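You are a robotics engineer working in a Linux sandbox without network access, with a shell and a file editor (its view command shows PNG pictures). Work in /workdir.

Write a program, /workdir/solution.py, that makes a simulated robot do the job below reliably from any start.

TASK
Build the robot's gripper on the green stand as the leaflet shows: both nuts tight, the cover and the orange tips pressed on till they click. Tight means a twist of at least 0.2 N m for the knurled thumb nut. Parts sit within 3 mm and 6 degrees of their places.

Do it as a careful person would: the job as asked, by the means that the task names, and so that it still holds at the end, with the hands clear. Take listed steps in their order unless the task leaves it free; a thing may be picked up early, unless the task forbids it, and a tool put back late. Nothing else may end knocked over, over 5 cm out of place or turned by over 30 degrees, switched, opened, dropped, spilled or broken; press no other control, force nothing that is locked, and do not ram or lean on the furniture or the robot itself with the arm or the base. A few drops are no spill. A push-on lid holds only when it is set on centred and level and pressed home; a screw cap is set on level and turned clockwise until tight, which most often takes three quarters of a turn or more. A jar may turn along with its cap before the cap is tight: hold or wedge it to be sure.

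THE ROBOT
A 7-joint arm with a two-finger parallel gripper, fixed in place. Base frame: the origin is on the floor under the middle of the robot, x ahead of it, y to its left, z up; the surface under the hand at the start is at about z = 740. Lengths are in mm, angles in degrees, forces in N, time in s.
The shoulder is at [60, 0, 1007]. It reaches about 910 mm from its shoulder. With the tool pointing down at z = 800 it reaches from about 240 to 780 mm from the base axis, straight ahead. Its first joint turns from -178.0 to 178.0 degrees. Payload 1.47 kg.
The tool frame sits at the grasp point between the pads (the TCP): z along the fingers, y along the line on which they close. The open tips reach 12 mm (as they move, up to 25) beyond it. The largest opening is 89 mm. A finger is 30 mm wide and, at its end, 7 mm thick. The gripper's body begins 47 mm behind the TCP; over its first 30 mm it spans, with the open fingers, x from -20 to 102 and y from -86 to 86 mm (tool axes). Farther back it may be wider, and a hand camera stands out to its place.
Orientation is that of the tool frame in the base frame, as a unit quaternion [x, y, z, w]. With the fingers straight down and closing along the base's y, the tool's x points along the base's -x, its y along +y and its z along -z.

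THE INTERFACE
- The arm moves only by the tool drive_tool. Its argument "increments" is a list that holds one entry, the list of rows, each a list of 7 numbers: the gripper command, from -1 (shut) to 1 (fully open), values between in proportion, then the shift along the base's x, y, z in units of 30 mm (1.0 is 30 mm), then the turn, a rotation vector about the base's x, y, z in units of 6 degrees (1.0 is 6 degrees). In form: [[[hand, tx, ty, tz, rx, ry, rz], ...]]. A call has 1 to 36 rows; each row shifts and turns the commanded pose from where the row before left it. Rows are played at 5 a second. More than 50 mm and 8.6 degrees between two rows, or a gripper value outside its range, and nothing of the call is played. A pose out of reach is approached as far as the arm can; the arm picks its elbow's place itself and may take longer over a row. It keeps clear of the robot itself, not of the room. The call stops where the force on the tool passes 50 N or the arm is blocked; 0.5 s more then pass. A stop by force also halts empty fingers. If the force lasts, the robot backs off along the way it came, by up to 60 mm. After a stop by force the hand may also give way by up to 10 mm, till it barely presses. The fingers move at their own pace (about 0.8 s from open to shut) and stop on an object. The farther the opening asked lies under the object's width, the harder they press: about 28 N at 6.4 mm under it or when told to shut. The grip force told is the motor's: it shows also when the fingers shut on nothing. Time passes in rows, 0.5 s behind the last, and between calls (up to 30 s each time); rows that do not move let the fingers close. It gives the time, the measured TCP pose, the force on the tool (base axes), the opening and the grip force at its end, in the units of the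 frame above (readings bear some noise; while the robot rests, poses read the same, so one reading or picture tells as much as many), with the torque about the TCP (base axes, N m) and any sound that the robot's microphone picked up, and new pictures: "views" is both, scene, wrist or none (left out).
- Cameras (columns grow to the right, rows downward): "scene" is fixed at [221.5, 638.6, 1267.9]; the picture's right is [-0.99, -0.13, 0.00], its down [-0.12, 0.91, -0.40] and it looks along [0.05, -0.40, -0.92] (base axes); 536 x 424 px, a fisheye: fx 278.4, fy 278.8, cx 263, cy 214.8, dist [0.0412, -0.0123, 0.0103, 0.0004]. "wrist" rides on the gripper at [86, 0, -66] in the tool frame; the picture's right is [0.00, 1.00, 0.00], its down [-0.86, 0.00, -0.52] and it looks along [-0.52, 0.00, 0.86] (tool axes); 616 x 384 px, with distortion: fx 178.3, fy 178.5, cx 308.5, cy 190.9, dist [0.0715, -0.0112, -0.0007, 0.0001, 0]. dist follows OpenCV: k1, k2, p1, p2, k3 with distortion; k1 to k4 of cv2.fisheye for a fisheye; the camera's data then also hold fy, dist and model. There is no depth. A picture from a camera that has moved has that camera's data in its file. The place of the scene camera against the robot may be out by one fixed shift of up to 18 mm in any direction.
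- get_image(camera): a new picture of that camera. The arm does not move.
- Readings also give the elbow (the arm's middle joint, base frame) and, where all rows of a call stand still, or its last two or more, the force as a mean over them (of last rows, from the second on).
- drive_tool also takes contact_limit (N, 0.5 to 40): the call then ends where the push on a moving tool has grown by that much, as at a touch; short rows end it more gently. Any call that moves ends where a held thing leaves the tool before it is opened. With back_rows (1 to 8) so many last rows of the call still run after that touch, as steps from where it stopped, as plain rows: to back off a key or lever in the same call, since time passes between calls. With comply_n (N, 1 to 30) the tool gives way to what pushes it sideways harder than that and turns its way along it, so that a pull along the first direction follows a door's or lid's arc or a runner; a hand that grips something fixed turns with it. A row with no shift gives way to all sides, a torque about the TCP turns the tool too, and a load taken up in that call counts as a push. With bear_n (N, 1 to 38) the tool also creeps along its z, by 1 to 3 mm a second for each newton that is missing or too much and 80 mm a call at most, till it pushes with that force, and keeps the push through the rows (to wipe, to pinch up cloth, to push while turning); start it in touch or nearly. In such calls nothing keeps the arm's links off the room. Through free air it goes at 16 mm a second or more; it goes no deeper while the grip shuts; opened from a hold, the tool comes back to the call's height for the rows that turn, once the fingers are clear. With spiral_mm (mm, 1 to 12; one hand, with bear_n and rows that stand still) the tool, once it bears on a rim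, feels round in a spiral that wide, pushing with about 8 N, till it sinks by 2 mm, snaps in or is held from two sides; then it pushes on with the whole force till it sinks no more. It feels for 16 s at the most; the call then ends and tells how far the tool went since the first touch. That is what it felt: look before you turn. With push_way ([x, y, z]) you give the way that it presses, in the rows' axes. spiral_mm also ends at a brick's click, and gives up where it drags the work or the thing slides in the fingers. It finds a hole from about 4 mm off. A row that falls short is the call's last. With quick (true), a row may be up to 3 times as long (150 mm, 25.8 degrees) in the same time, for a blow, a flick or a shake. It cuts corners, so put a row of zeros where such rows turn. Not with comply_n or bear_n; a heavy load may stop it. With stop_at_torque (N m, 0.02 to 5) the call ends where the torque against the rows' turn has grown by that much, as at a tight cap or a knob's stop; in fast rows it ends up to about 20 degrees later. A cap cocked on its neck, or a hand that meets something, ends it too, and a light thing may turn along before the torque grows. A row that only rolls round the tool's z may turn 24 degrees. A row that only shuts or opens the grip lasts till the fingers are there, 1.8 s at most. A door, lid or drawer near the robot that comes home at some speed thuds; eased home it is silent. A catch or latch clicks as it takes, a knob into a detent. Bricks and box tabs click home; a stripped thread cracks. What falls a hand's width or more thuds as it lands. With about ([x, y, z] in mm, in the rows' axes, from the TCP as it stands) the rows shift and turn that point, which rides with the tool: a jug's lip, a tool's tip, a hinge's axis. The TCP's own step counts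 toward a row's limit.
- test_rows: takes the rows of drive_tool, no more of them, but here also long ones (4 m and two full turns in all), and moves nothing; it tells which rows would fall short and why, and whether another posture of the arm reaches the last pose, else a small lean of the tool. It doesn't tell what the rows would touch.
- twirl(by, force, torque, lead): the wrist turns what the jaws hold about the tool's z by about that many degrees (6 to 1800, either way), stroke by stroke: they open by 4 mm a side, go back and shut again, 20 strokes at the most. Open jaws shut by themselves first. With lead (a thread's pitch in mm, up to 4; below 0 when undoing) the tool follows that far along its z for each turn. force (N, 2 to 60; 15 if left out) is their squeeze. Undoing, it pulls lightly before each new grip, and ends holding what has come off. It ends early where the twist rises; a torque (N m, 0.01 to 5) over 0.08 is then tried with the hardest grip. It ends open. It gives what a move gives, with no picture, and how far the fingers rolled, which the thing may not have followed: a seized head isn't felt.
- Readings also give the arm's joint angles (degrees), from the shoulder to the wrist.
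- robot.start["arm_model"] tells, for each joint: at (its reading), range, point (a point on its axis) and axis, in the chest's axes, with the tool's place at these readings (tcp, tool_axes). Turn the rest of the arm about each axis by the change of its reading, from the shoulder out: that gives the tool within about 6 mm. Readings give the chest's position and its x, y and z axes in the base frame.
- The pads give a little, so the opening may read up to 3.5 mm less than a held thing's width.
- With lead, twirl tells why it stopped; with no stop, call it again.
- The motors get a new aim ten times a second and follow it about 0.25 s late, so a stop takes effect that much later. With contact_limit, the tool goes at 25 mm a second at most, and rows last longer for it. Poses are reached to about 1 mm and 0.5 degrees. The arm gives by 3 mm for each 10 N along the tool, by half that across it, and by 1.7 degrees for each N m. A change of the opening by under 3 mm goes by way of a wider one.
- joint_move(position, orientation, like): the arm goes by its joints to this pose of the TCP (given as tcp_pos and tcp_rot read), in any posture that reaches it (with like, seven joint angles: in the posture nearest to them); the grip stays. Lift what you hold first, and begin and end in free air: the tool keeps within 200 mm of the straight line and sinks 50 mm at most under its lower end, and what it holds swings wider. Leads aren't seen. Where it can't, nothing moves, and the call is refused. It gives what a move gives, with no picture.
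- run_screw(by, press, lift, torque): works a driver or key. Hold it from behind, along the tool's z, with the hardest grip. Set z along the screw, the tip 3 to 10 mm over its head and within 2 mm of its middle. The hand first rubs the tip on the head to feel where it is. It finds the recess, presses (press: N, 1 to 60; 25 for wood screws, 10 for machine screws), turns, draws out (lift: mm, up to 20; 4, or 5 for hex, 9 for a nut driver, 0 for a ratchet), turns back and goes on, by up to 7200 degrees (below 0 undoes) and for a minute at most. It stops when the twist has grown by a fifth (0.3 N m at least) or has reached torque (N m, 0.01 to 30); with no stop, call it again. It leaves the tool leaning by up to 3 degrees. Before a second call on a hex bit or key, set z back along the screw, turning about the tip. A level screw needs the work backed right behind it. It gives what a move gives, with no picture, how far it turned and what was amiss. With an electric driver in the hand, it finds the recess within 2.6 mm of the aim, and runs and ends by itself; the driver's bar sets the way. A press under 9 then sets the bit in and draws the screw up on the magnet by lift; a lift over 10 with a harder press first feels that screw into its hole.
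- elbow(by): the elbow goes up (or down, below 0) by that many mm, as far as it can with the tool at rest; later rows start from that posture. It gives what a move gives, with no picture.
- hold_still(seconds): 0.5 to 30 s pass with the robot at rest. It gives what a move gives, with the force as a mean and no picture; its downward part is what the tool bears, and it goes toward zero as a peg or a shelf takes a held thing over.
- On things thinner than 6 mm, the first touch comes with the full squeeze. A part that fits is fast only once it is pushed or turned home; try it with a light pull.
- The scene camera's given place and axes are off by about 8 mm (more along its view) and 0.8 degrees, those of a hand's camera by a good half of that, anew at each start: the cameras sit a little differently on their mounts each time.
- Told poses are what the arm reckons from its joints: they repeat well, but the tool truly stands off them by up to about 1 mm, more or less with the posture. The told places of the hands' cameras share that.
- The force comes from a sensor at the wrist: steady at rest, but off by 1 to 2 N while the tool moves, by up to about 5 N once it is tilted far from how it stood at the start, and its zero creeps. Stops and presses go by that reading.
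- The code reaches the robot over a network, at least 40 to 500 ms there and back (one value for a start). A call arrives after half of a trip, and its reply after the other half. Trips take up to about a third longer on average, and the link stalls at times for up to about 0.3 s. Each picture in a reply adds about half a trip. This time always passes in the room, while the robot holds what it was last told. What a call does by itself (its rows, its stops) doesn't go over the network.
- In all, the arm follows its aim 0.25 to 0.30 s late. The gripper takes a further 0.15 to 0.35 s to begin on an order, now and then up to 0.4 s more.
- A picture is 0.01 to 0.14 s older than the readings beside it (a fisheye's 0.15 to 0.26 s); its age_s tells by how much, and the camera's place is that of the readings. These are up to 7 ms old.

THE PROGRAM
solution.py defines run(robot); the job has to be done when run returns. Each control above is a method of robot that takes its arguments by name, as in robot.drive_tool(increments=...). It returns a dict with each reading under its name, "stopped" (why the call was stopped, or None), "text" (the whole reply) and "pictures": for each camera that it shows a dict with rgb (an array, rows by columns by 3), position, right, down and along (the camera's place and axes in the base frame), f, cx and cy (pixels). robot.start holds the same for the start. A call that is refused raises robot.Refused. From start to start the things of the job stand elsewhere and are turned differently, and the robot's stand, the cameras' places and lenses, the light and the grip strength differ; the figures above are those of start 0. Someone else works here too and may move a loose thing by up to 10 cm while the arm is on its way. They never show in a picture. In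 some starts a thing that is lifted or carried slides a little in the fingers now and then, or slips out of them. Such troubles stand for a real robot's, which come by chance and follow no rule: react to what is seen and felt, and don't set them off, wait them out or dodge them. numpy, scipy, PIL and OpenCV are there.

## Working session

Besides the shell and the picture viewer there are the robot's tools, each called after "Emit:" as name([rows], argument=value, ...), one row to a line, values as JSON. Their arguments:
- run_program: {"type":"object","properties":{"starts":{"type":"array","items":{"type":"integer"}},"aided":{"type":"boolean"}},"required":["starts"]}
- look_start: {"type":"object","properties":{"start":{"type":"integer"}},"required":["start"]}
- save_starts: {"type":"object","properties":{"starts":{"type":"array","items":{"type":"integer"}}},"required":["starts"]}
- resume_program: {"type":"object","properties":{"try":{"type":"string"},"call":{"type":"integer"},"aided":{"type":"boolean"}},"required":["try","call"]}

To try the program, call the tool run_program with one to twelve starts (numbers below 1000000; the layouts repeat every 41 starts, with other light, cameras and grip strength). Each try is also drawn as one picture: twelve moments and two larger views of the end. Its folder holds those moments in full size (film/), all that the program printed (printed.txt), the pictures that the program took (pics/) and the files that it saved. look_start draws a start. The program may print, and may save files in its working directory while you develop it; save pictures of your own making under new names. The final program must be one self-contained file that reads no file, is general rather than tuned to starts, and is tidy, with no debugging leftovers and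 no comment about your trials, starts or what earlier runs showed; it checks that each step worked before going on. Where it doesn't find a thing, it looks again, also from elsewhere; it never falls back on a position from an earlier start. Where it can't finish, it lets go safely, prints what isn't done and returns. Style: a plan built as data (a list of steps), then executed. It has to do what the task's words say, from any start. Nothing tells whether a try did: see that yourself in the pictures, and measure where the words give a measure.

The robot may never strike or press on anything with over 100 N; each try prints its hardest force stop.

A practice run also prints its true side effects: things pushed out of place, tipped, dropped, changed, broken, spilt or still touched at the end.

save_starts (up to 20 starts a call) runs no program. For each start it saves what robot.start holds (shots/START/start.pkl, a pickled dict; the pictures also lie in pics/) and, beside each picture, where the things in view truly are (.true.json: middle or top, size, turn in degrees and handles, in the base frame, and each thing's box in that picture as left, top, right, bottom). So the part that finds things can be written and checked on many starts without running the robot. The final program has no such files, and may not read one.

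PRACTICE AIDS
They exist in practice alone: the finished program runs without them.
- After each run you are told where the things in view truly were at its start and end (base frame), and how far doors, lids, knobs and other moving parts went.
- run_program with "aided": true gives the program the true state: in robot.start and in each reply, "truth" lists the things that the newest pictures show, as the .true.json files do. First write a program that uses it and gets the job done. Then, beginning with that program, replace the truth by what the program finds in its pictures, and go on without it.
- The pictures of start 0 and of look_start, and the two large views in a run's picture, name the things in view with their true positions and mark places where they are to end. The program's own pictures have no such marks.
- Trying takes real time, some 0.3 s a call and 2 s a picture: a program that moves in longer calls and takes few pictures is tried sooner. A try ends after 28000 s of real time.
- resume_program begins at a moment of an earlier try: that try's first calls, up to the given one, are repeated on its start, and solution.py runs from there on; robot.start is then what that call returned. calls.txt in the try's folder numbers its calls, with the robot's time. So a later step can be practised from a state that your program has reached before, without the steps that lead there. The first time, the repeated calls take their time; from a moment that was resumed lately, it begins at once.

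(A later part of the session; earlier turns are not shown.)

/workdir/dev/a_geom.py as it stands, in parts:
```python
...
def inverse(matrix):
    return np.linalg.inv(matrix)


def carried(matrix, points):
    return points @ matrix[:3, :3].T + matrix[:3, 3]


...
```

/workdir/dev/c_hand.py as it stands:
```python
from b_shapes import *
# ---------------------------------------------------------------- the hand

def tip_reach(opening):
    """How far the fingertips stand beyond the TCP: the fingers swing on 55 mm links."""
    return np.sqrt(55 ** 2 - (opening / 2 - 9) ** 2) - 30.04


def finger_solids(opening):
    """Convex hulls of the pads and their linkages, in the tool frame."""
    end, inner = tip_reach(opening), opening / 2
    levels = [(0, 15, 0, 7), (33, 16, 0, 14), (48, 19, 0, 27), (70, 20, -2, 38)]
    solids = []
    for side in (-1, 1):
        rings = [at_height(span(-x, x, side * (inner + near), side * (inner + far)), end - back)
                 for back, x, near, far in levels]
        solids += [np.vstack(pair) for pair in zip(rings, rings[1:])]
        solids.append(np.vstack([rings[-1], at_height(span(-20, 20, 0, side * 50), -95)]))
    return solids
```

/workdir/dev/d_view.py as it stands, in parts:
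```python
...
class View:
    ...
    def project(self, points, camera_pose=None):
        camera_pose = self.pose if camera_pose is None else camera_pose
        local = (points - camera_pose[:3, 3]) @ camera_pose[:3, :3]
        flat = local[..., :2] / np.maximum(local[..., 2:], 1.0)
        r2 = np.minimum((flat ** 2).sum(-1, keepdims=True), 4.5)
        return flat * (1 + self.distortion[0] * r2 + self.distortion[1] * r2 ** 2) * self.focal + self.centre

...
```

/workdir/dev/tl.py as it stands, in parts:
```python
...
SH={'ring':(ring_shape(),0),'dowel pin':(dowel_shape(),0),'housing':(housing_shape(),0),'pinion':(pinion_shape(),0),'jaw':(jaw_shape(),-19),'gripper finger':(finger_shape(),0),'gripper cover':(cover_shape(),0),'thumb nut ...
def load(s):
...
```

```bash
cd /workdir/dev; cat d_view.py e_arm.py
```

```text
from c_hand import *
# ---------------------------------------------------------------- pictures

def chroma(rgb):
    logs = np.log(cv2.GaussianBlur(rgb.astype(np.float32), (0, 0), 1.0) + 6)
    return logs[..., 0] - logs[..., 1], logs[..., 1] - logs[..., 2], logs[..., 1]


def wood_colour(rgb):
    """The warmest of the picture's frequent colours: the bench top, to which all colours are referred."""
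    red, yellow, light = chroma(rgb)
    counts = np.histogram2d(red[light > 3.5], yellow[light > 3.5], 200, [[-0.8, 1.2]] * 2)[0]
    counts = cv2.GaussianBlur(counts, (0, 0), 1.2)
    peaks = np.argwhere((counts == ndimage.maximum_filter(counts, 9)) & (counts > 0.04 * counts.max()))
    return peaks[peaks.sum(1).argmax()] * 0.01 - 0.795


class Camera:
    """What all wrist pictures share: the correction of the camera's told place, and the colour of the wood."""

    def __init__(self, picture):
        self.mount = np.eye(4)
        self.calibrated = False
        self.wood = wood_colour(picture["rgb"])


class View:
    """A wrist picture with its maps of edges and colours."""
    BINS = 12

    def __init__(self, reading, camera):
        picture = reading["pictures"]["wrist"]
        self.camera = camera
        self.rgb = picture["rgb"]
        self.size = np.array(self.rgb.shape[1::-1])
        self.focal = np.array([picture["f"], picture["fy"]])
        self.centre = np.array([picture["cx"], picture["cy"]])
        self.distortion = picture["dist"][:2]
        self.told = pose(picture["position"])
        axes = np.array([picture["right"], picture["down"], picture["along"]]).T
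        self.told[:3, :3] = Rotation.from_matrix(axes).as_matrix()
        self.tool = pose(reading["tcp_pos"], Rotation.from_quat(reading["tcp_rot"]).as_rotvec(degrees=True))
        self.opening = reading["grip_width"]
        self.image = np.log(cv2.GaussianBlur(self.rgb.astype(np.float32), (0, 0), 0.7) + 25)
        self.colours = self.classify()
        self.edges = None
        self.mask_hand()

    @property
    def pose(self):
        return self.told @ self.camera.mount

    @property
    def eye(self):
        return self.pose[:3, 3]

    def project(self, points, camera_pose=None):
        camera_pose = self.pose if camera_pose is None else camera_pose
        local = (points - camera_pose[:3, 3]) @ camera_pose[:3, :3]
        flat = local[..., :2] / np.maximum(local[..., 2:], 1.0)
        r2 = np.minimum((flat ** 2).sum(-1, keepdims=True), 4.5)
        return flat * (1 + self.distortion[0] * r2 + self.distortion[1] * r2 ** 2) * self.focal + self.centre

    def classify(self):
        red, yellow, light = chroma(self.rgb)
        red, yellow = red - self.camera.wood[0], yellow - self.camera.wood[1]
        wood = np.hypot(red, yellow) < 0.075
        neutral = (yellow < -0.1) & (yellow > -0.45) & (np.abs(red - 0.55 * yellow) < 0.1)
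        usual = np.median(light[wood]) if wood.any() else light.mean()
        return {"wood": wood,
                "grey": neutral,
                "black": (yellow < -0.1) & (red > -0.3) & (light < usual - 0.5),
                "green": (red < -0.27) & (yellow > -0.3) & (yellow < 0.02),
                "blue": (yellow < -0.42) & (red < -0.25),
                "brass": (yellow > 0.2) & (red > -0.04) & (red < 0.2),
                "orange": (red > 0.22) & (yellow > 0.05)}

    def mask_hand(self):
        covered = np.zeros(self.rgb.shape[:2], np.uint8)
        for solid in finger_solids(self.opening):
            pixels = self.project(carried(self.tool, solid)).clip(-2000, 2000).astype(np.int32)
            cv2.fillConvexPoly(covered, cv2.convexHull(pixels), 1)
        rim = 5 if self.camera.calibrated else 41
        covered = cv2.dilate(covered, np.ones((rim, rim), np.uint8))
        covered[int(0.87 * self.size[1]):] = covered[:4] = covered[:, :4] = covered[:, -4:] = 1
        self.open = covered == 0
        self.edges = None

    def cells(self, pixels):
        """Row and column indices for pixel positions; those outside fall on the masked border."""
        cells = (pixels + 0.5).clip(0, self.size - 1).astype(np.intp)
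        return cells[..., 1], cells[..., 0]

    def edge_maps(self):
        """For each direction of an edge, how clearly one runs at or next to each pixel: -127 (none) to 127."""
        if self.edges is None:
            gx, gy = (cv2.Sobel(self.image, cv2.CV_32F, *order) / 8 for order in ((1, 0), (0, 1)))
            xx, xy, yy = (cv2.GaussianBlur(p.sum(2), (0, 0), 0.7) for p in (gx * gx, gx * gy, gy * gy))
            maps = []
            for angle in np.arange(self.BINS) * np.pi / self.BINS:
                c, s = np.cos(angle), np.sin(angle)
                across = (s * s * xx - 2 * s * c * xy + c * c * yy).clip(0)
                strength = (np.sqrt(across) - 1.5 * np.sqrt((xx + yy - across).clip(0))).clip(0)
                clear = cv2.GaussianBlur(strength / (strength + 0.035), (0, 0), 0.8)
                maps.append(np.where(self.open, (clear - 0.22) * 160, 0).astype(np.int8))
            self.edges = np.array(maps)
        return self.edges

    def outline(self, shape, where, others=()):
        """The edge samples of a shape that this picture shows: their indices, pixels and pixel tangents."""
        index = shape.shown(carried(inverse(where), self.eye))
        points = carried(where, shape.points[index])
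        for other in others:
            back = inverse(other.pose)
            free = ~other.shape.hides(carried(back, points), carried(back, self.eye))
            index, points = index[free], points[free]
        pixels = self.project(points)
        return index, pixels, self.project(points + shape.tangents[index] @ where[:3, :3].T) - pixels

    def match(self, shape, where, reach, others=()):
        """The picture's edges within reach of the shape's: sample indices, edge pixels, normals and weights."""
        index, pixels, tangents = self.outline(shape, where, others)
        keep = self.open[self.cells(pixels)] & (norm(tangents) > 0.25)
        index, pixels, tangents = index[keep], pixels[keep], tangents[keep]
        if len(index) < 3:
            return None
        lengths = norm(tangents)
        tangents = tangents / lengths[:, None]
        normals = tangents[:, ::-1] * [1, -1]
        steps = np.arange(-reach - 1.5, reach + 1.6, 0.5)
        lines = (pixels[:, None] + normals[:, None] * steps[:, None]).astype(np.float32)
        profile = sum(cv2.remap(self.image, lines + np.float32(k * tangents[:, None]), None, cv2.INTER_CUBIC,
                                borderMode=cv2.BORDER_REPLICATE) for k in (-1, 0, 1)) / 3
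        slope = norm(profile[:, 2:] - profile[:, :-2])
        inner, steps = slope[:, 1:-1], steps[2:-2]
        peaks = (inner >= slope[:, 2:]) & (inner > slope[:, :-2])
        merit = peaks * np.sqrt(inner) * np.exp(-(steps / reach) ** 2)
        best, rows = merit.argmax(1), np.arange(len(index))
        before, peak, after = (slope[rows, best + k] for k in range(3))
        shift = steps[best] + 0.25 * (before - after) / np.minimum(before - 2 * peak + after, -1e-9)
        weights = ((peak - 0.02) / 0.08).clip(0, 1) * (merit.max(1) > 0)
        shift = np.where(weights > 0, shift, 0)
        return Match(self, shape.points[index], pixels + normals * shift[:, None], normals, weights, lengths, shift)


class Match:
    """Edge samples of a shape paired with the edges found for them in one picture."""

    def __init__(self, view, points, pixels, normals, weights, lengths, shift):
        self.view, self.points, self.pixels, self.normals = view, points, pixels, normals
        self.weights, self.lengths, self.shift = weights, lengths, shift

    def misses(self, where, mount):
        seen = self.view.project(carried(where, self.points), self.view.told @ mount)
        return ((seen - self.pixels) * self.normals).sum(1) * self.weights


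# ---------------------------------------------------------------- fitting shapes to pictures

SLIDE, FLAT, FREE = (0, 1), (0, 1, 5), (0, 1, 2, 3, 4, 5)


def nudged(where, pivot, change, axes=np.eye(4)):
    """A pose shifted and turned about a pivot by six numbers, given in some axes."""
    about = axes.copy()
    about[:3, 3] = pivot
    return about @ pose(change[:3], change[3:]) @ inverse(about) @ where


def settle(misses, count, scale, stiffness=0.05):
    """Robust Gauss-Newton steps from zero on a function that gives misses in pixels."""
    values = np.zeros(count)
    for _ in range(3):
        now = misses(values)
        slopes = np.column_stack([(misses(values + step) - now) * 100 for step in 0.01 * np.eye(count)])
        weighted = slopes.T / (1 + (now / scale) ** 2)
        values -= np.linalg.solve(weighted @ slopes + stiffness * np.eye(count), weighted @ now + stiffness * values)
    return values


def refine(shape, where, views, freedom=FLAT, reaches=(4, 3, 2, 2), others=(), axes=np.eye(4)):
    """The pose near a given one at which the shape's edges lie on those of the pictures."""
    spread = np.eye(6)[list(freedom)]
    for reach in reaches:
        matches = [m for m in (view.match(shape, where, reach, others) for view in views) if m]
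        if not matches:
            break
        pivot = carried(where, shape.middle * [freedom == FREE, freedom == FREE, 1])

        def misses(values):
            trial = nudged(where, pivot, values @ spread, axes)
            return np.concatenate([m.misses(trial, m.view.camera.mount) for m in matches])

        where = nudged(where, pivot, settle(misses, len(freedom), 0.25 * reach) @ spread, axes)
    return where


def support(shape, where, views, others=()):
    """The share of the shape's visible edges that the pictures confirm, and their length in pixels."""
    matches = [m for m in (view.match(shape, where, 2, others) for view in views) if m]
    length = sum(m.lengths.sum() for m in matches)
    hits = sum((m.lengths * m.weights * np.exp(-(m.shift / 0.9) ** 2)).sum() for m in matches)
    return hits / max(length, 1), length


def scan(shape, rest, views, centre, half, step, yaws):
    """The best-scoring pose of a resting shape among the given yaws and a square grid of places."""
    grid = np.arange(-half, half + 0.1, step)
    offsets = np.stack(np.meshgrid(grid, grid), -1).reshape(-1, 2).astype(np.float32)
    best = (-np.inf, None)
    for yaw in yaws:
        where = level(*centre[:2], 0, yaw) @ rest
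        scores = np.zeros(len(offsets))
        for view in views:
            index, pixels, tangents = view.outline(shape, where)
            points = carried(where, shape.points[index])
            slopes = np.stack([view.project(points + axis) - pixels for axis in np.eye(3)[:2]], 1)
            rows, columns = view.cells(pixels[:, None].astype(np.float32) + offsets @ slopes.astype(np.float32))
            bins = np.round(np.arctan2(tangents[:, 1], tangents[:, 0]) / np.pi * View.BINS).astype(int) % View.BINS
            scores += norm(tangents) @ view.edge_maps()[bins[:, None], rows, columns]
        if scores.max() > best[0]:
            best = (scores.max(), level(*offsets[scores.argmax()]) @ where)
    return best[0] / 127, best[1]


def calibrate(shape, where, views):
    """Corrects the camera's mount so that all pictures agree on a fixed shape; gives the shape's pose."""
    camera = views[0].camera
    guesses = []
    for view in views:
        guess = scan(shape, level(z=TABLE), [view], where[:2, 3], 24, 2, bearing(where[:, 0]) + np.arange(-3, 3.1, 1.5))[1]
        guesses.append(refine(shape, guess, [view], FREE))
    for reach in (2, 4, 3, 2, 2):
        matches = [m for m in (view.match(shape, guess, reach) for view, guess in zip(views, guesses)) if m]

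        def trial(values):
            return where @ level(values[0], values[1], 0, values[2]), camera.mount @ pose(values[3:6], values[6:])

        def misses(values):
            return np.concatenate([m.misses(*trial(values)) for m in matches])

        where, camera.mount = trial(settle(misses, 9, 0.25 * reach if camera.calibrated else 5))
        camera.calibrated = True
        guesses = [where] * len(views)
    for view in views:
        view.mask_hand()
    return where
from d_view import *
# ---------------------------------------------------------------- the arm

DOWN = pose(turn=(0, 180, 0))


def tool_pose(at, yaw, lean=(0, 0, 0)):
    """The tool pointing down with its camera opposite the yaw's heading, then leant by a level rotation vector."""
    return pose(at, lean) @ level(yaw=yaw) @ DOWN


def lean_toward(direction, angle):
    """The lean that swings the fingertips toward a heading."""
    return heading(direction - 90) * angle


def split(tool):
    """The yaw and lean of a tool pose."""
    axis = np.cross(-UP, tool[:3, 2])
    lean = axis / max(norm(axis), 1e-9) * angle_between(-UP, tool[:3, 2])
    return bearing(pose(turn=-lean)[:3, :3] @ -tool[:3, 0]), lean


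class Arm:
    """Moves and readings. Every move is sent as steps from the measured pose."""

    def __init__(self, robot):
        self.robot = robot
        self.reading = robot.start
        self.shoulder = np.array(robot.start["chest position"]) + robot.start["arm_model"]["point"][0]
        self.camera = Camera(robot.start["pictures"]["wrist"])
        self.order = self.opening

    @property
    def tool(self):
        return pose(self.reading["tcp_pos"], Rotation.from_quat(self.reading["tcp_rot"]).as_rotvec(degrees=True))

    @property
    def opening(self):
        return self.reading["grip_width"]

    def azimuth(self, point):
        return bearing(point[:2] - self.shoulder[:2])

    def distance(self, point):
        return norm(point[:2] - self.shoulder[:2])

    def spin(self, tool):
        """The last joint's angle for a tool pose, with the elbow up."""
        return wrapped(self.azimuth(tool[:3, 3]) - 180 - split(tool)[0])

    def line(self, start, goal, pace=40.0, twist=7.0, start_spin=None):
        """Evenly spaced poses after the start up to the goal; the wrist turns the way that its joint allows."""
        (yaw0, lean0), (yaw1, lean1) = split(start), split(goal)
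        spin0 = self.spin(start)
        if start_spin is not None:
            spin0 = start_spin + wrapped(spin0 - start_spin)
        turn = wrapped(self.azimuth(goal[:3, 3]) - self.azimuth(start[:3, 3])) - self.spin(goal) + spin0
        turn = wrapped(yaw1 - yaw0) + 360 * round((turn - wrapped(yaw1 - yaw0)) / 360)
        shift = goal[:3, 3] - start[:3, 3]
        count = int(max(norm(shift) / pace, (abs(turn) + norm(lean1 - lean0)) / twist)) + 1
        return [tool_pose(start[:3, 3] + shift * t, yaw0 + turn * t, lean0 + (lean1 - lean0) * t)
                for t in np.arange(1, count + 1) / count]

    def rows(self, poses):
        grip = float(np.clip(self.order / 44.5 - 1, -1, 1))
        return [[grip, *map(float, (b - a)[:3, 3] / 30), *map(float, turn_of(b @ inverse(a)) / 6)]
                for a, b in zip([self.tool, *poses], poses)]

    def follow(self, poses, **options):
        """Plays the poses; false if the move was stopped."""
        rows = self.rows(poses)
        for first in range(0, len(rows), 36):
            self.reading = self.robot.drive_tool(increments=[rows[first:first + 36]], **options)
            if self.reading["stopped"]:
                return False
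        return True

    def move(self, goal, pace=40.0, **options):
        return self.follow(self.line(self.tool, goal, pace, start_spin=self.reading["joint angles"][6]), **options)

    def look(self):
        self.follow([self.tool] * 2, views="wrist")
        return View(self.reading, self.camera)
```

```bash
cd /workdir/dev; cat t_stand.py tl.py t_det.py; cat ../solution.py
```

```text
from d_view import *
import pickle,time,sys
ST=stand_shape()
def share(view,colour,points):
    c=view.cells(view.project(points)); o=view.open[c]
    return (view.colours[colour][c]&o).sum()/max(o.sum(),1), o.mean()
def find_stand(view):
    eye=view.eye; g=np.arange(-700,701,5.); P=np.stack(np.meshgrid(g+eye[0],g+eye[1],[TABLE+15]),-1)[:,:,0]
    c=view.cells(view.project(P)); green=(view.colours['green'][c]&view.open[c]).astype(np.float32)
    grey=(view.colours['grey'][c]&view.open[c]).astype(np.float32); wood=(view.colours['wood'][c]&view.open[c]).astype(np.float32); op=view.open[c].astype(np.float32)
    k=np.arange(-32,33)*5.; K=np.stack(np.meshgrid(k,k),-1); best=[]
    for yaw in range(0,180,4):
        q=np.abs(K@level(yaw=yaw)[:2,:2]); base=(q<[125,50]).all(-1); plate=(q<[100,28]).all(-1); halo=(q<[145,70]).all(-1)&~base
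        f=lambda a,k:cv2.filter2D(a,-1,k.astype(np.float32))
        s=f(green,base&~plate)*2-f(wood,base)*2+f(wood,halo)*0.5+f(grey,plate)*0.1
        s=np.where(f(green,base)>40,s,-1e9)
        i=np.unravel_index(s.argmax(),s.shape); best.append((s.max(),yaw,P[i]))
    s,yaw,p=max(best,key=lambda b:b[0])
    sc,w=scan(ST,level(z=TABLE),[view],p,24,3,yaw+np.arange(-8,9,2))
    w=refine(ST,w,[view]); return s,sc,w
def draw(view,items,scale=1):
    im=cv2.resize(view.rgb[:,:,::-1]//np.where(view.open,1,2)[...,None].astype(np.uint8),None,fx=scale,fy=scale,interpolation=cv2.INTER_CUBIC)
    for sh,w in items:
        for u in view.outline(sh,w)[1]: cv2.circle(im,tuple(((u+.5)*scale).astype(int).clip(-999,9999).tolist()),0 if scale<2 else 1,(0,0,255),-1)
    return im
if __name__=='__main__':
    ims=[]; out={}
    for s in range(40):
        d=pickle.load(open(f'../shots/{s}/start.pkl','rb')); t=time.time(); cam=Camera(d['pictures']['wrist']); v=View(d,cam); a,sc,w=find_stand(v); su=support(ST,w,[v]); out[s]=w
        print(s,cam.wood.round(2),round(a),round(sc),w[:2,3].round(),round(bearing(w[:,0]),1),np.round(su,2),'r',round(norm(w[:2,3]-[60,0])),round(time.time()-t,1))
        im=cv2.resize(draw(v,[(ST,w)]),(385,240),interpolation=cv2.INTER_AREA); cv2.putText(im,str(s),(4,20),0,0.6,(0,255,255),1); ims.append(im)
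    cv2.imwrite('../tmp/a.png',np.vstack([np.hstack(ims[i:i+5]) for i in range(0,40,5)])); pickle.dump(out,open('../tmp/stands.pkl','wb'))
from e_arm import *
import pickle,glob,time,sys
from t_stand import find_stand,draw,ST
SH={'ring':(ring_shape(),0),'dowel pin':(dowel_shape(),0),'housing':(housing_shape(),0),'pinion':(pinion_shape(),0),'jaw':(jaw_shape(),-19),'gripper finger':(finger_shape(),0),'gripper cover':(cover_shape(),0),'thumb nut':(nut_shape(),0),'grip tip':(tip_shape(),0),'dowel block':(holder_shape(),0)}
def load(s):
    D=pickle.load(open(sorted(glob.glob(f'../runs/*_start{s}/data.pkl'))[-1],'rb')); cam=Camera(D[0]['pictures']['wrist']); V=[View(d,cam) for d in D]
    S=find_stand(V[0])[2]
    if S[:2,1]@(S[:2,3]-[60,0])<0: S=S@level(yaw=180)
    S=calibrate(ST,S,[v for v,d in zip(V,D) if d['tag'] in('cal','over')])
    for v in V: v.mask_hand()
    T=[]
    for d in D:
        for t in d['truth']:
            if not any(t['name']==q['name'] and norm(np.array(t['centre'])-q['centre'])<3 for q in T): T.append(t)
    P=[]
    for t in T:
        for k,(sh,dx) in SH.items():
            if k in t['name'] and 'marker' not in t['name']: P.append((k,sh,level(*t['centre'][:2],t['foot_top_z'][0],t['yaw'])@level(dx)))
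    return D,V,S,P,T
if __name__=='__main__':
  for s in map(int,sys.argv[1:]):
    t=time.time(); D,V,S,P,T=load(s); m=V[0].camera.mount
    print(s,S[:2,3].round(1),round(bearing(S[:,0]),2),m[:3,3].round(1),turn_of(m).round(2),round(time.time()-t,1))
    print('  ',[(refine(ST,S,[v])-S)[:2,3].round(1).tolist() for v in V[1:7]])
    for k,sh,w in P:
        vs=sorted(V[1:],key=lambda v:norm(v.eye-w[:3,3]))[:6]; r=refine(sh,w,vs); print('   %-15s'%k,(r-w)[:2,3].round(1),round(wrapped(bearing(r[:,0])-bearing(w[:,0])),1),np.round(support(sh,r,vs),2).tolist())
from tl import *
KINDS={'ring':('brass',0,0,[14,28]),'pinion':('brass',0,0,[13]),'housing':('black',180,0,[10,26]),'jaw':('grey',360,0,[13,43]),'gripper finger':('grey',360,0,[40,62]),'gripper cover':('blue',180,12,[20]),'thumb nut':('grey',0,0,[36]),'grip tip':('orange',180,0,[22]),'dowel block':('blue',180,0,[17])}
def hull(views,colour,pts):
    num=0;den=0.05
    for v in views:
        c=v.cells(v.project(pts)); d=pts-v.eye; w=v.open[c]*(-d[...,2]/norm(d))**3; num=num+w*v.colours[colour][c]; den=den+w
    return num/den
def nearest(views,p,n):
    def merit(v):
        q=p+np.array([[0,0,0],[20,0,0],[-20,0,0],[0,20,0],[0,-20,0]]); d=p-v.eye
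        return v.open[v.cells(v.project(q))].mean()**2*(-d[2]/norm(d))/norm(d)
    return sorted(views,key=merit)[::-1][:n]
def tint(shape,w,views,colour):
    p=carried(w,shape.filling); a=b=0
    for v in views:
        c=v.cells(v.project(p)); a+=(v.colours[colour][c]&v.open[c]).sum(); b+=v.open[c].sum()
    return a/max(b,1)
if __name__=='__main__':
  for s in map(int,sys.argv[1:]):
    D,V,S,P,T=load(s); V=V[1:]; t0=time.time(); print('start',s)
    L=np.stack(np.meshgrid(np.arange(-430,560,3.),np.arange(-240,300,3.),[0]),-1)[:,:,0]; G=carried(S,L)
    allowed=~((np.abs(L[...,0])<122)&(np.abs(L[...,1])<47))&~((np.abs(L[...,0])<210)&(L[...,1]>135))
    for k,(col,sym,z0,hs) in KINDS.items():
        sh=SH[k][0]; size=min(np.ptp(sh.corners,axis=0)[:2]); 
        m=np.max([cv2.GaussianBlur(hull(V,col,G+UP*h)*allowed,(0,0),(size/4 if col!='grey' else 4)/3) for h in hs],0)
        seeds=np.argwhere((m==ndimage.maximum_filter(m,9))&(m>0.3)); seeds=sorted(seeds,key=lambda q:-m[tuple(q)])[:14 if col=='grey' else 5]
        out=[]
        for q in seeds:
            p=G[tuple(q)]; vs=nearest(V,p+UP*20,5); half={'jaw':30,'housing':40}.get(k,16)
            yaws=np.arange(0,sym,min(12,200/sh.radius)) if sym else [0]
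            sc,w=scan(sh,level(z=TABLE+z0),vs[:4],p,half,2.5,yaws); w=refine(sh,w,vs,FLAT if sym else SLIDE); su,ln=support(sh,w,vs)
            e=min([(norm((w-q2)[:2,3]),wrapped((bearing(w[:,0])-bearing(q2[:,0]))*360/sym)*sym/360 if sym else 0) for kk,_,q2 in P if kk==k],default=(999,0))
            out.append((su,ln,tint(sh,w,vs,col),m[tuple(q)],e,carried(inverse(S),w[:3,3])))
        out.sort(key=lambda o:-o[0]); print(' %-14s'%k,' | '.join('%s%.2f t%.2f m%.2f %s'%('*' if o[4][0]<4 and abs(o[4][1])<8 else ' ',o[0],o[2],o[3],o[5][:2].round().astype(int)) for o in out[:5]))
    print(time.time()-t0)
import sys; sys.path.insert(0,'/workdir/dev')
from e_arm import *
from t_stand import find_stand
import pickle,time
def run(robot):
    a=Arm(robot); S=find_stand(View(robot.start,a.camera))[2]; out=[]
    if S[:2,1]@(S[:2,3]-a.shoulder[:2])<0: S=S@level(yaw=180)
    def shot(tag):
        a.look(); r=a.reading; out.append(dict(tag=tag,pictures={'wrist':dict(r['pictures']['wrist'])},**{k:r.get(k) for k in ('tcp_pos','tcp_rot','grip_width','joint angles','truth','elbow')})); print(tag,r['time'],r['joint angles'],r['elbow'],r['stopped'])
    def go(T):
        if not a.move(T): print('STOP',a.reading['stopped'])
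        e=norm(a.tool[:3,3]-T[:3,3])
        if e>3: print('short',e)
    out.append(dict(tag='start',pictures={'wrist':dict(robot.start['pictures']['wrist'])},**{k:robot.start.get(k) for k in ('tcp_pos','tcp_rot','grip_width','joint angles','truth','elbow','chest position','arm_model')}))
    p=carried(S,np.array([0,-60,260.])); j=a.reading['joint angles'][6]; a.order=8
    go(tool_pose(p,a.azimuth(p)-180-np.clip(j,-130,130)))
    go(tool_pose(p,a.azimuth(p)-180,lean_toward(a.azimuth(p),15)))
    r=robot.elbow(by=300); a.reading=r; shot('over')
    for spin,z in ((0,150),(-120,110),(-60,150),(120,110),(60,150)):
        yaw=a.azimuth(S[:3,3])-180-spin; p=carried(S,np.array([0,0,z]))+heading(yaw)*50
        go(tool_pose(p,yaw)); shot('cal')
    for x,y in [(-120,-130),(-290,-130),(-290,60),(-120,60),(50,60),(220,60),(390,60),(390,-130),(220,-130),(50,-130)]:
        eye=carried(S,np.array([x,y,240.])); az=a.azimuth(eye); d=a.distance(eye); t=np.clip((d-400)/6,0,31)
        T=tool_pose((0,0,0),az-180,lean_toward(az,t)); T[:3,3]=eye-carried(T,np.array([86,0,-66.]))
        T[:3,3]+=heading(az)*max(0,280-a.distance(T[:3,3]))
        go(T); shot('survey')
    p=carried(S,np.array([0,0,150.])); az=a.azimuth(p)
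    for tgt in (tool_pose(a.shoulder+heading(az)*800+[0,0,-200],az-180),tool_pose(a.shoulder+heading(az)*150+[0,0,-200],az-180),tool_pose(p,az-180)):
        r=robot.test_rows(increments=[a.rows(a.line(a.tool,tgt))]); print({k:v for k,v in r.items() if k not in ('pictures','truth')})
    pickle.dump(out,open('data.pkl','wb'))
```

```bash
cd /workdir/tmp; cat proto.py; cat run_d.py; ls ../start0/pics ../shots/0 ../shots/0/pics; tail -5 ../runs/015_start1/printed.txt; ls ../runs/015_start1
```

```text
import numpy as np, cv2, pickle, os, sys, time
from scipy.spatial.transform import Rotation as Rot
def down(yaw): return Rot.from_euler('z',yaw,degrees=True)*Rot.from_quat([0,1,0,0])
def ext(w): return 12+np.sqrt(55**2-(w/2-9)**2)-42.04
def G(w): return float(np.clip(w/44.5-1,-1,1))
class A:
    def __init__(s,robot,g=None):
        s.r=robot; s.last=robot.start; s.g=G(s.last['grip_width']) if s.last['finger_force']<5 else -1; s.ap=s.p; s.aR=s.R; s.n=0
        x=s.R.apply([-1,0,0]); y=np.degrees(np.arctan2(x[1],x[0])); az=np.degrees(np.arctan2(s.p[1],s.p[0]-60)); want=az-180-s.last['joint angles'][6]
        s.yaw=y+360*round((want-y)/360)
    @property
    def p(s): return np.array(s.last['tcp_pos'],float)
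    @property
    def R(s): return Rot.from_quat(s.last['tcp_rot'])
    def log(s,tag):
        r=s.last; extra=[l for l in r['text'].split('\n') if not l.startswith(('time','tcp_','wrist_f','ft_t','grip_w','finger_f','joint','elbow','chest','mean f','stops so'))]
        print('%-8s'%tag,r['time'],r['tcp_pos'],np.round((s.R*down(s.yaw).inv()).as_rotvec(degrees=True),1).tolist(),'F',r['wrist_force'],'Tz',r['ft_torque'][2],'w',r['grip_width'],r['finger_force'],' | '.join(e[:230] for e in extra))
    def rows(s,rs,**k):
        s.last=s.r.drive_tool(increments=[[[float(x) for x in r] for r in rs]],**k); return s.last
    def still(s,n=2,**k): return s.rows([[s.g,0,0,0,0,0,0]]*n,**k)
    def go(s,p,yaw=None,step=40,rs=8,**k):
        p=np.array(p,float); yaw=s.yaw if yaw is None else yaw
        n=int(max(1,np.ceil(max(np.linalg.norm(p-s.ap)/step,abs(yaw-s.yaw)/rs)))); rows=[]; p0=s.ap; y0=s.yaw
        for i in range(1,n+1):
            q=p0+(p-p0)*i/n; R=down(y0+(yaw-y0)*i/n); rows.append([s.g,*((q-s.ap)/30),*((R*s.aR.inv()).as_rotvec(degrees=True)/6)]); s.ap=q; s.aR=R
        s.yaw=yaw
        while rows:
            s.rows(rows[:36],**k); rows=rows[36:]
            if s.last['stopped']: s.ap=np.array([*s.ap[:2],s.p[2]]) if 'contact_limit' in k else s.p; return False
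        return True
    def sync(s):
        if np.linalg.norm(s.p-s.ap)>1.3: s.ap=s.p
        if (s.R*s.aR.inv()).magnitude()>0.015: s.aR=s.R
    def exact(s,p):
        s.go(p,step=15); s.sync()
        for i in range(4):
            e=np.array(p)-s.p
            if np.linalg.norm(e[:2])<0.35: break
            s.go(s.ap+e*[1,1,0.5])
    def grip(s,w): s.g=G(w); s.still(1)
    def up(s,z,step=20): 
        s.go([*s.ap[:2],s.ap[2]+z-s.p[2]],step=step); s.sync()
    def shot(s,name,show=()):
        s.still(2,views='wrist'); d=dict(s.last['pictures']['wrist'])
        for k in ('tcp_pos','tcp_rot','grip_width','joint angles','truth'): d[k]=s.last.get(k)
        pickle.dump(d,open(f'{name}.pkl','wb'))
        for t in s.last.get('truth') or []:
            if any(k in t['name'] for k in show): print('   T',t['name'],t['centre'],t['yaw'],t['tilt'],t['foot_top_z'])
ST=np.array([488.27,18.47]); 
def stand(x,y=0): return ST+[y,-x]
def pick(a,xy,z0,yaw,w,tips,zs=880):
    a.up(max(zs,a.p[2])); a.g=G(w+20); a.go([*xy,zs],yaw); a.sync(); a.go([*xy,z0+tips+ext(w)+8]); a.exact([*xy,z0+tips+ext(w)]); a.log('at'); a.grip(0); a.still(2); a.log('gripped')
    off=a.R.inv().apply(np.array([*xy,z0])-a.p); off[1]=0; a.off=off
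    a.up(a.p[2]+20,8); a.log('lifted'); a.up(zs); return off
def above(a,xy,z,yaw,zs=None):
    p=np.array([*xy,z])-down(yaw).apply(a.off); a.go([*p[:2],zs or a.ap[2]],yaw); a.sync(); a.go(p+[0,0,8]); a.exact(p); a.log('above')
def foot(a): return np.round(a.p+a.R.apply(a.off)-[*ST,740],1).tolist()
def lower(a,d,lim=4,step=2):
    r=a.go(a.ap-[0,0,d],step=step,contact_limit=lim); a.log('lower'); print('    foot',foot(a)); return r
def bear(a,f,n=6,**k):
    a.still(n,bear_n=f,**k); a.log('bear%d'%f); print('    foot',foot(a))
def release(a,w,zs=880):
    a.grip(w+10); a.log('opened'); a.up(zs)
sys.path.insert(0,'/workdir/tmp')
import models as M
def vpick(a,name,fn,xy,z0,dyaw,yaw0,w,tips,top,zs=880,roundp=False,shift=0):
    a.up(max(zs,a.p[2])); a.g=G(w+20); pose=np.array([*xy,z0,0.]); 
    for i in range(3):
        a.go([*pose[:2],zs],yaw0); a.sync(); a.go([*pose[:2],z0+top+ext(w)+12]); a.shot(f'{name[:4]}{a.n}'); a.n+=1
        t=min([t for t in a.last['truth'] if name in t['name']],key=lambda t:np.hypot(*(np.array(t['centre'][:2])-xy)))
        c=np.array(t['centre'][:2])+shift*np.array([np.cos(np.radians(t['yaw'])),np.sin(np.radians(t['yaw']))])
        new=M.quick(a.last['pictures']['wrist'],fn,[*c,z0,t['yaw']],(0,1) if roundp else (0,1,3)); print('  seen',np.round(new,1),c,t['yaw'])
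        d=np.linalg.norm(new[:2]-pose[:2]); pose=new
        if d<6: break
    yaw=yaw0 if roundp else pose[3]+dyaw+360*round((yaw0-pose[3]-dyaw)/360)
    xy=pose[:2]; a.go([*xy,a.ap[2]],yaw); a.go([*xy,z0+tips+ext(w)+8]); a.exact([*xy,z0+tips+ext(w)]); a.log('at'); a.grip(0); a.still(2); a.log('gripped')
    off=a.R.inv().apply(np.array([*xy,z0])-a.p); off[1]=0; a.off=off; print('  off',off.round(1).tolist())
    a.up(a.p[2]+20,8); a.log('lifted'); a.up(zs)
def push(a,xy,ztop,yaw,fmax=35,name=''):
    a.grip(0); e=ext(0); a.go([*xy,a.ap[2]],yaw); a.go([*xy,ztop+e+6]); a.exact([*xy,ztop+e+4]); a.go(a.ap-[0,0,12],step=2,contact_limit=3); a.log('touch')
    for i in range(8):
        a.go(a.ap-[0,0,2]); a.log('push'); print('     tipz',round(a.p[2]-e-740,1))
        if a.last['wrist_force'][2]>fmax or a.last['stopped']: break
    a.up(a.p[2]+30); a.grip(60); a.shot('p%d'%a.n,[name]); a.n+=1
_rows=A.rows
def rows(s,rs,**k):
    r=_rows(s,rs,**k)
    if r['stopped'] and 'contact_limit' not in k or 'heard' in r['text']: s.log('!!')
    return r
A.rows=rows
def run(robot):
    a=A(robot); a.log('start')
    a.go([400,50,900],-180); xy=(396.8,53.5)
    for i in range(3):
        vpick(a,'pinion',M.m_pinion,xy,740,0,-180,20,2.5,13,roundp=True)
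        above(a,stand(0),740+80,-180); a.shot('pi0',['pinion'])
        if a.last['grip_width']>10: break
        xy=[t for t in a.last['truth'] if 'pinion' in t['name']][0]['centre'][:2]
    lower(a,28); bear(a,4); release(a,20); a.shot('pi1',['pinion'])
    vpick(a,'jaw',M.m_jaw,(395.9,-63.3),740,180,-100,20,22,44,shift=-19)
    above(a,stand(36),740+75,-90); a.shot('j0',['jaw','pinion']); lower(a,24); bear(a,6); release(a,20,900); a.shot('j1',['jaw','pinion'])
    vpick(a,'jaw',M.m_jaw,(533.9,-150.6),740,180,-166,20,22,44,shift=-19,zs=900)
    above(a,stand(-36),740+75,-270); a.shot('j2',['jaw','pinion']); lower(a,24); bear(a,6); release(a,20,900); a.shot('j3',['jaw','pinion'])
    vpick(a,'gripper cover',M.m_cover,(439.85,-278.9),752,0,-90,56,1.5,8,zs=900)
    above(a,stand(0),740+103,-90); lower(a,28)
    for i in range(8):
        a.go(a.ap-[0,0,1]); a.log('down'); print(foot(a))
    release(a,56,900); a.shot('c1',['jaw','gripper cover'])
    vpick(a,'finger',M.m_finger,(332,-297.9),740,0,-80,30,22,62,zs=920)
    above(a,stand(-36),740+103,-90); a.shot('f0',['finger']); lower(a,30); bear(a,8); release(a,30,940); a.shot('f1',['finger','jaw'])
    vpick(a,'finger',M.m_finger,(623,-300.5),740,0,-60,30,22,62,zs=940)
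    above(a,stand(36),740+103,-270); a.shot('f2',['finger']); lower(a,30); bear(a,8); release(a,30,940); a.shot('f3',['finger','jaw'])
    vpick(a,'tip',M.m_tip,(467.8,-176),740,0,-180,30,6,22,zs=940)
    above(a,stand(-30),740+143,-90); a.shot('t0',['tip']); lower(a,12)
    for i in range(10):
        a.go(a.ap-[0,0,1]); a.log('down'); print(foot(a))
    release(a,30,940); a.shot('t1',['tip'])
    push(a,stand(-30),740+150,-90,name='tip')
    vpick(a,'tip',M.m_tip,(372.4,-175.1),740,180,-212,30,6,22,zs=940)
    above(a,stand(30),740+143,-90); a.shot('t2',['tip']); lower(a,24); bear(a,8); release(a,30,940); a.shot('t3',['tip'])
    a.go([*stand(0,-60),960],-180); a.shot('end',['tip','finger','jaw','gripper cover','pinion'])
../shots/0:
pics
start.pkl

../shots/0/pics:
000_scene.json
000_scene.png
000_scene.true.json
000_wrist.json
000_wrist.png
000_wrist.true.json

../start0/pics:
000_scene.json
000_scene.png
000_wrist.json
000_wrist.png
survey 57.7 [40.1, -32.4, -12.3, 154.9, -7.9, 57.2, 6.9] [-20.0, -82.0, 1282.2] None
survey 60.2 [56.9, -35.3, -3.0, 157.4, -2.3, 57.9, 1.9] [-7.0, -108.1, 1276.0] None
{'stopped': None, 'text': 'would fall short: row 12, 13, 14 (row 12: the arm is stretched; short by 5.0 mm and 0.0 degrees; no clear posture reaches the last pose from here)', 'would fall short': 'row 12, 13, 14 (row 12: the arm is stretched; short by 5.0 mm and 0.0 degrees; no clear posture reaches the last pose from here)'}
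{'stopped': None, 'text': 'would fall short: row 5 (row 5: joint 2, 4 at its end (1 is at the shoulder); short by 10.0 mm and 0.0 degrees; another posture of the arm reaches the last pose)', 'would fall short': 'row 5 (row 5: joint 2, 4 at its end (1 is at the shoulder); short by 10.0 mm and 0.0 degrees; another posture of the arm reaches the last pose)'}
{'stopped': None, 'text': 'every row is in reach', 'every row is in reach': ''}
calls.txt
data.pkl
film
film.png
pics
printed.txt
solution.py
```

View /workdir/start0/pics/000_scene.png

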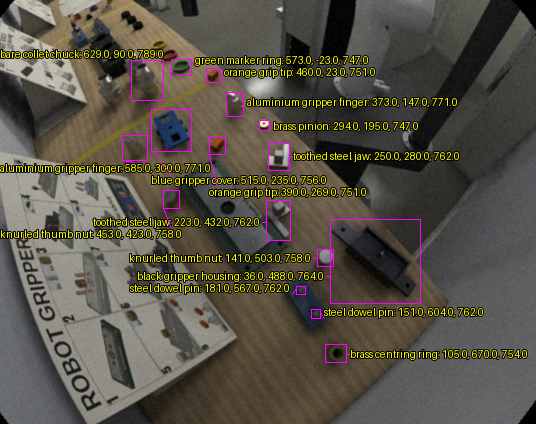

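View /workdir/start0/pics/000_wrist.png

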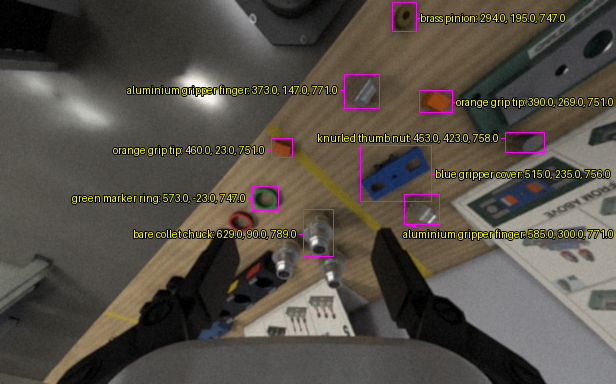

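```bash
cd /workdir/dev; cat t_mos.py t_ortho.py; python t_ortho.py 14 2>&1 | tail -3; ls -la ../tmp/*.png | head
```

```text
from tl import *
ims=[]
for s in map(int,sys.argv[1:]):
    D,V,S,P,T=load(s); G=carried(S,np.stack(np.meshgrid(np.arange(-520,760,1.5),np.arange(420,-300,-1.5),[0]),-1)[:,:,0])
    acc=0;W=1e-9; cnt=1e-9; wood=0
    for v in V[1:]:
        uv=v.project(G).astype(np.float32); c=v.cells(uv); o=v.open[c]; d=G-v.eye; cs=-d[...,2]/norm(d); w=o*(cs*200/norm(d))**8
        acc=acc+cv2.remap(v.rgb[:,:,::-1].astype(np.float32),uv,None,cv2.INTER_LINEAR)*w[...,None]; W=W+w
        w2=o*(cs>0.5); cnt=cnt+w2; wood=wood+w2*v.colours['wood'][c]
    a=(255*(acc/W[...,None]/255).clip(0,1)**0.75).astype(np.uint8); b=cv2.cvtColor((255*wood/cnt).astype(np.uint8),cv2.COLOR_GRAY2BGR); b[cnt<0.5]=(0,0,120)
    ims.append(np.hstack([a,b]))
cv2.imwrite('../tmp/a.png',np.vstack(ims))
from d_view import *
import pickle
S=pickle.load(open('../tmp/stands.pkl','rb')); ims=[]
for s in range(40):
    d=pickle.load(open(f'../shots/{s}/start.pkl','rb')); v=View(d,Camera(d['pictures']['wrist'])); w=S[s]
    if w[:2,1]@(w[:2,3]-[60,0])<0: w=w@level(yaw=180)
    P=np.stack(np.meshgrid(np.arange(-640,640,4.),np.arange(440,-360,-4.),[0]),-1)[:,:,0]; uv=v.project(carried(w,P)).astype(np.float32)
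    im=cv2.remap(v.rgb[:,:,::-1].copy(),uv,None,cv2.INTER_LINEAR)
    for x in (-400,400): cv2.line(im,((x+640)//4,0),((x+640)//4,199),(0,0,255))
    for y in (-240,150,350): cv2.line(im,(0,(440-y)//4),(319,(440-y)//4),(0,0,255))
    q=carried(inverse(w),np.array(d['tcp_pos'])); cv2.drawMarker(im,(int((q[0]+640)/4),int((440-q[1])/4)),(0,255,0),markerSize=8)
    cv2.putText(im,str(s),(4,20),0,0.6,(0,255,255),1); ims.append(im); print(s,d['joint angles'],d['elbow'],carried(inverse(w),np.array([60,0,0]))[:2].round())
cv2.imwrite('../tmp/a.png',np.vstack([np.hstack(ims[i:i+5]) for i in range(0,40,5)]))
print(d['arm_model'])
38 [83.0, -47.2, -51.3, 127.8, -35.0, 86.9, -135.2] [77.0, -196.1, 1229.8] [  60. -597.]
39 [58.5, -14.7, 3.3, 117.8, 0.9, 76.9, -118.5] [45.0, -19.1, 1304.0] [ 122. -416.]
{'at': [58.49, -14.71, 3.28, 117.75, 0.86, 76.91, -118.54], 'range': [[-175.0, 175.0], [-116.0, 118.0], [-175.0, 175.0], [-3.0, 181.0], [-175.0, 175.0], [-95.0, 178.0], [-175.0, 175.0]], 'point': [[60.0, 0.0, 0.0], [60.0, 0.0, 0.0], [21.1, -63.4, 283.4], [45.1, -18.6, 296.7], [211.8, 290.4, 294.8], [211.8, 290.4, 294.8], [248.1, 357.2, 197.8]], 'axis': [[0.0, 0.0, 1.0], [-0.8525, 0.5227, 0.0], [-0.1327, -0.2164, 0.9672], [-0.8801, 0.4747, -0.0145], [0.4653, 0.8558, -0.2261], [-0.8785, 0.4777, 0.0001], [0.0001, 0.0004, -1.0]], 'slides': [False, False, False, False, False, False, False], 'tcp': [248.1, 357.3, 48.0], 'tool_axes': [[-1.0, -0.0002, -0.0001], [-0.0002, 1.0, 0.0004], [0.0001, 0.0004, -1.0]]}
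-rw-r--r-- 1 agent agent 3200918 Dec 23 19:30 ../tmp/a.png
-rw-r--r-- 1 agent agent 1195183 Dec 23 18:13 ../tmp/b.png
-rw-r--r-- 1 agent agent 1596789 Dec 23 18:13 ../tmp/c.png
-rw-r--r-- 1 agent agent 2672875 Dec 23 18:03 ../tmp/fing.png
-rw-r--r-- 1 agent agent   67974 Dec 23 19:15 ../tmp/lay.png
-rw-r--r-- 1 agent agent 2407146 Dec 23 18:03 ../tmp/leafA.png
-rw-r--r-- 1 agent agent 1868752 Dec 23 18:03 ../tmp/leafB.png
-rw-r--r-- 1 agent agent 2867120 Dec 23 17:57 ../tmp/m_scene0.png
-rw-r--r-- 1 agent agent 3019839 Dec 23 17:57 ../tmp/m_scene1.png
-rw-r--r-- 1 agent agent 3954447 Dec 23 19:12 ../tmp/m_wrist0.png
```

```bash
cd /workdir/dev; time python t_mos.py 1 14 23
```

```text
real	0m7.841s
user	0m7.413s
sys	0m0.389s
```

View /workdir/tmp/a.png

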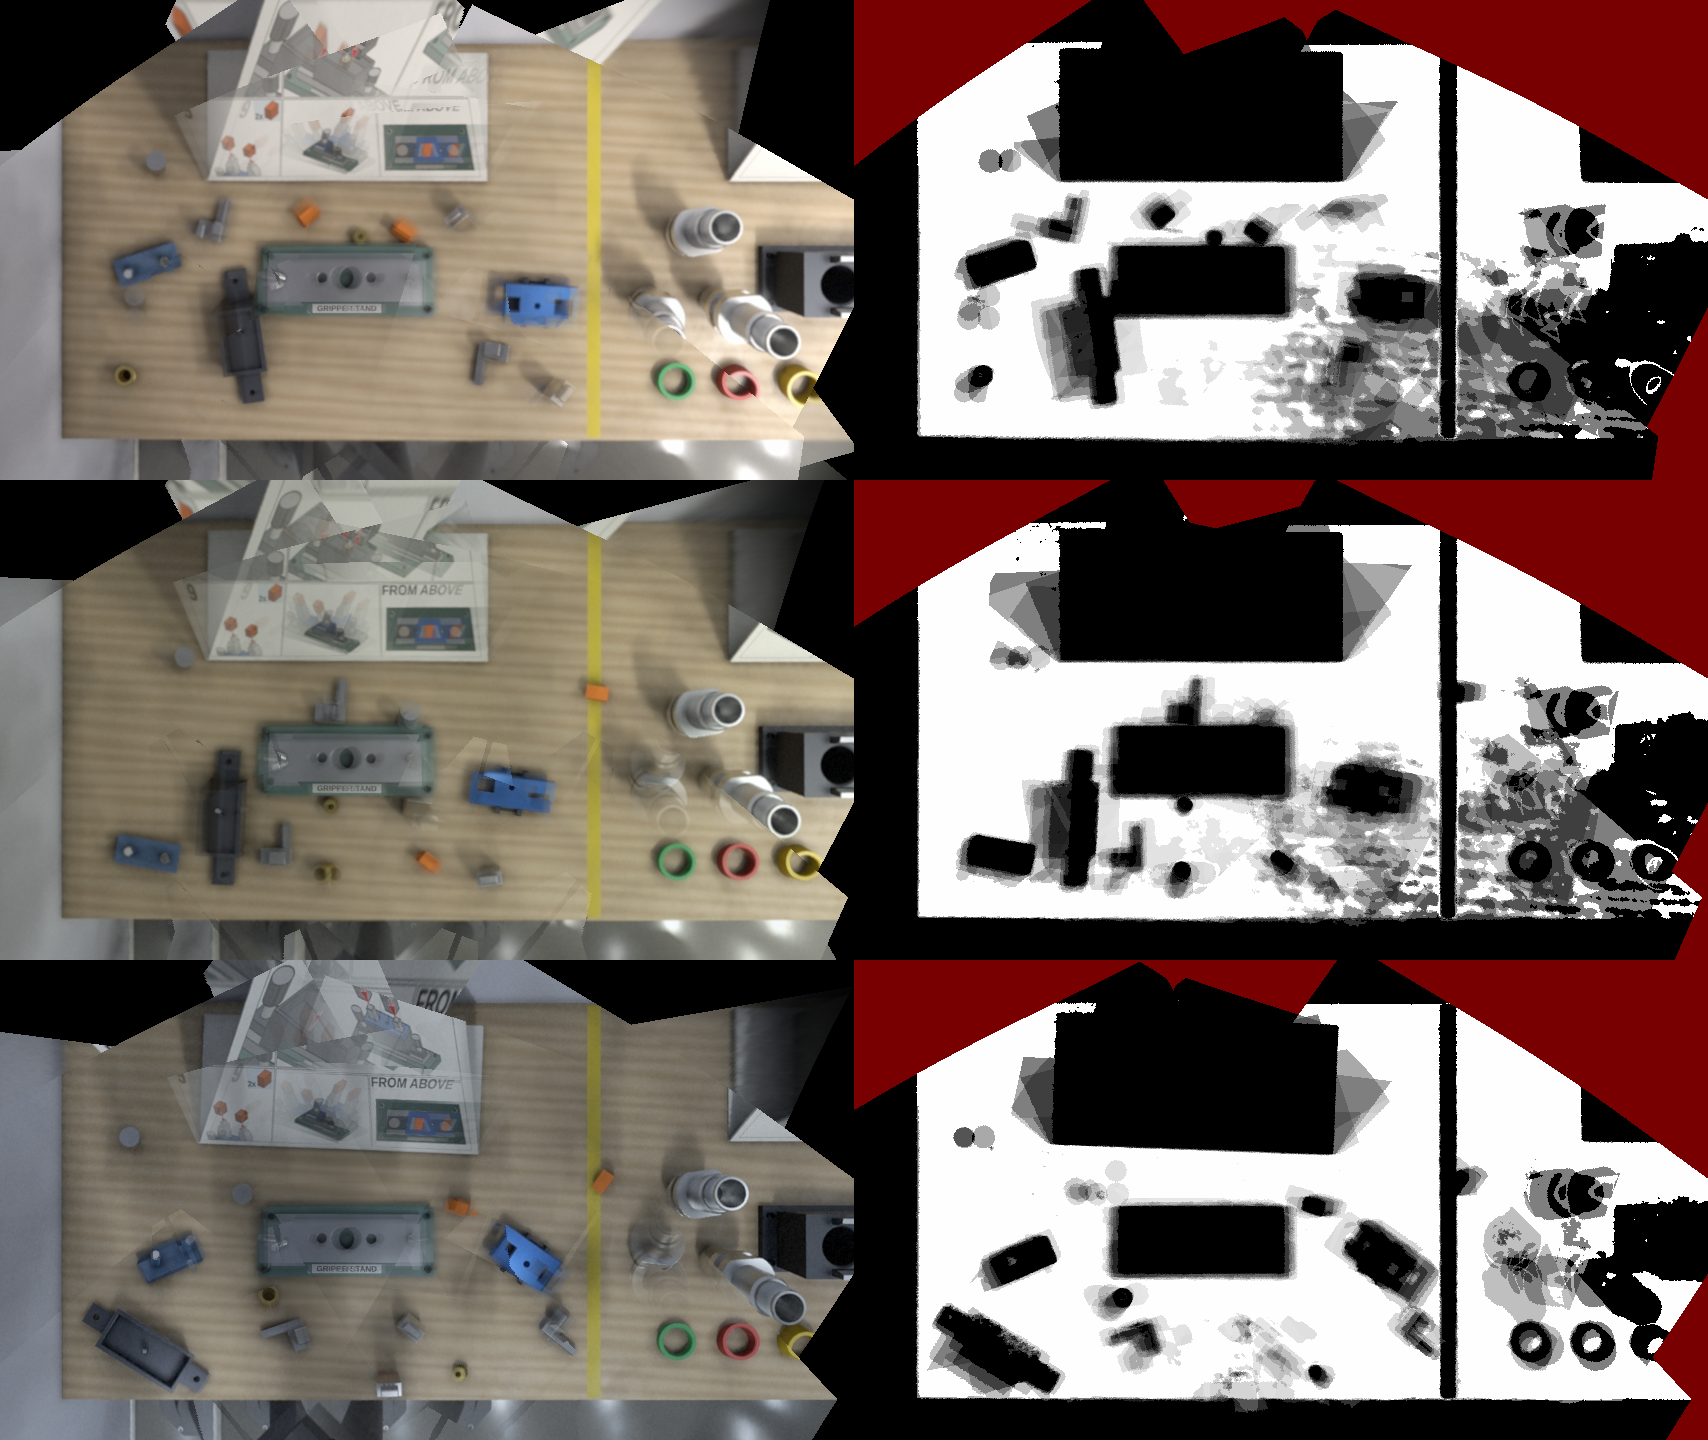

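```bash
cd /workdir/dev; cat > /tmp/x.py <<'E'
import sys; sys.path.insert(0,'/workdir/dev')
from tl import *
ims=[]
for s in (14,23):
    D,V,S,P,T=load(s)
    for t in T:
        if not any(k in t['name'] for k in SH) or 'marker' in t['name']: print(t['name'],carried(inverse(S),np.array(t['centre'])).round(),{k:v for k,v in t.items() if k in('size','foot_top_z')})
    c=carried(S,np.array([510,10,50.])); row=[]
    for v in [V[i] for i in (11,12,13,14,15)]:
        u=v.project(c); row.append(cv2.resize(cv2.getRectSubPix(v.rgb[:,:,::-1].copy(),(170,170),tuple(u.tolist())),None,fx=2.2,fy=2.2,interpolation=cv2.INTER_CUBIC))
    ims.append(np.hstack(row))
cv2.imwrite('../tmp/a.png',np.vstack(ims))
E
python /tmp/x.py
```

```text
cover rest [245. -48.   6.] {'size': [40.0, 70.0, 12.0], 'foot_top_z': [740.0, 752.0]}
bare collet chuck [450. -33.  49.] {'size': [63.0, 53.0, 98.0], 'foot_top_z': [740.0, 838.0]}
gripper leaflet [  1. 242. 133.] {'size': [420.0, 193.0, 265.0], 'foot_top_z': [740.0, 1005.0]}
green marker ring [ 489. -154.    7.] {'size': [53.0, 53.0, 14.0], 'foot_top_z': [740.0, 754.0]}
bare collet chuck [500.  67.  49.] {'size': [63.0, 53.0, 98.0], 'foot_top_z': [740.0, 838.0]}
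bare collet chuck [550. -33.  49.] {'size': [63.0, 53.0, 98.0], 'foot_top_z': [740.0, 838.0]}
gripper leaflet [ -8. 233. 133.] {'size': [420.0, 193.0, 265.0], 'foot_top_z': [740.0, 1005.0]}
cover rest [266. -26.   6.] {'size': [40.0, 70.0, 12.0], 'foot_top_z': [740.0, 752.0]}
bare collet chuck [450. -30.  49.] {'size': [63.0, 53.0, 98.0], 'foot_top_z': [740.0, 838.0]}
bare collet chuck [501.  70.  49.] {'size': [63.0, 53.0, 98.0], 'foot_top_z': [740.0, 838.0]}
bare collet chuck [551. -30.  49.] {'size': [63.0, 53.0, 98.0], 'foot_top_z': [740.0, 838.0]}
green marker ring [ 490. -150.    7.] {'size': [53.0, 53.0, 14.0], 'foot_top_z': [740.0, 754.0]}
```

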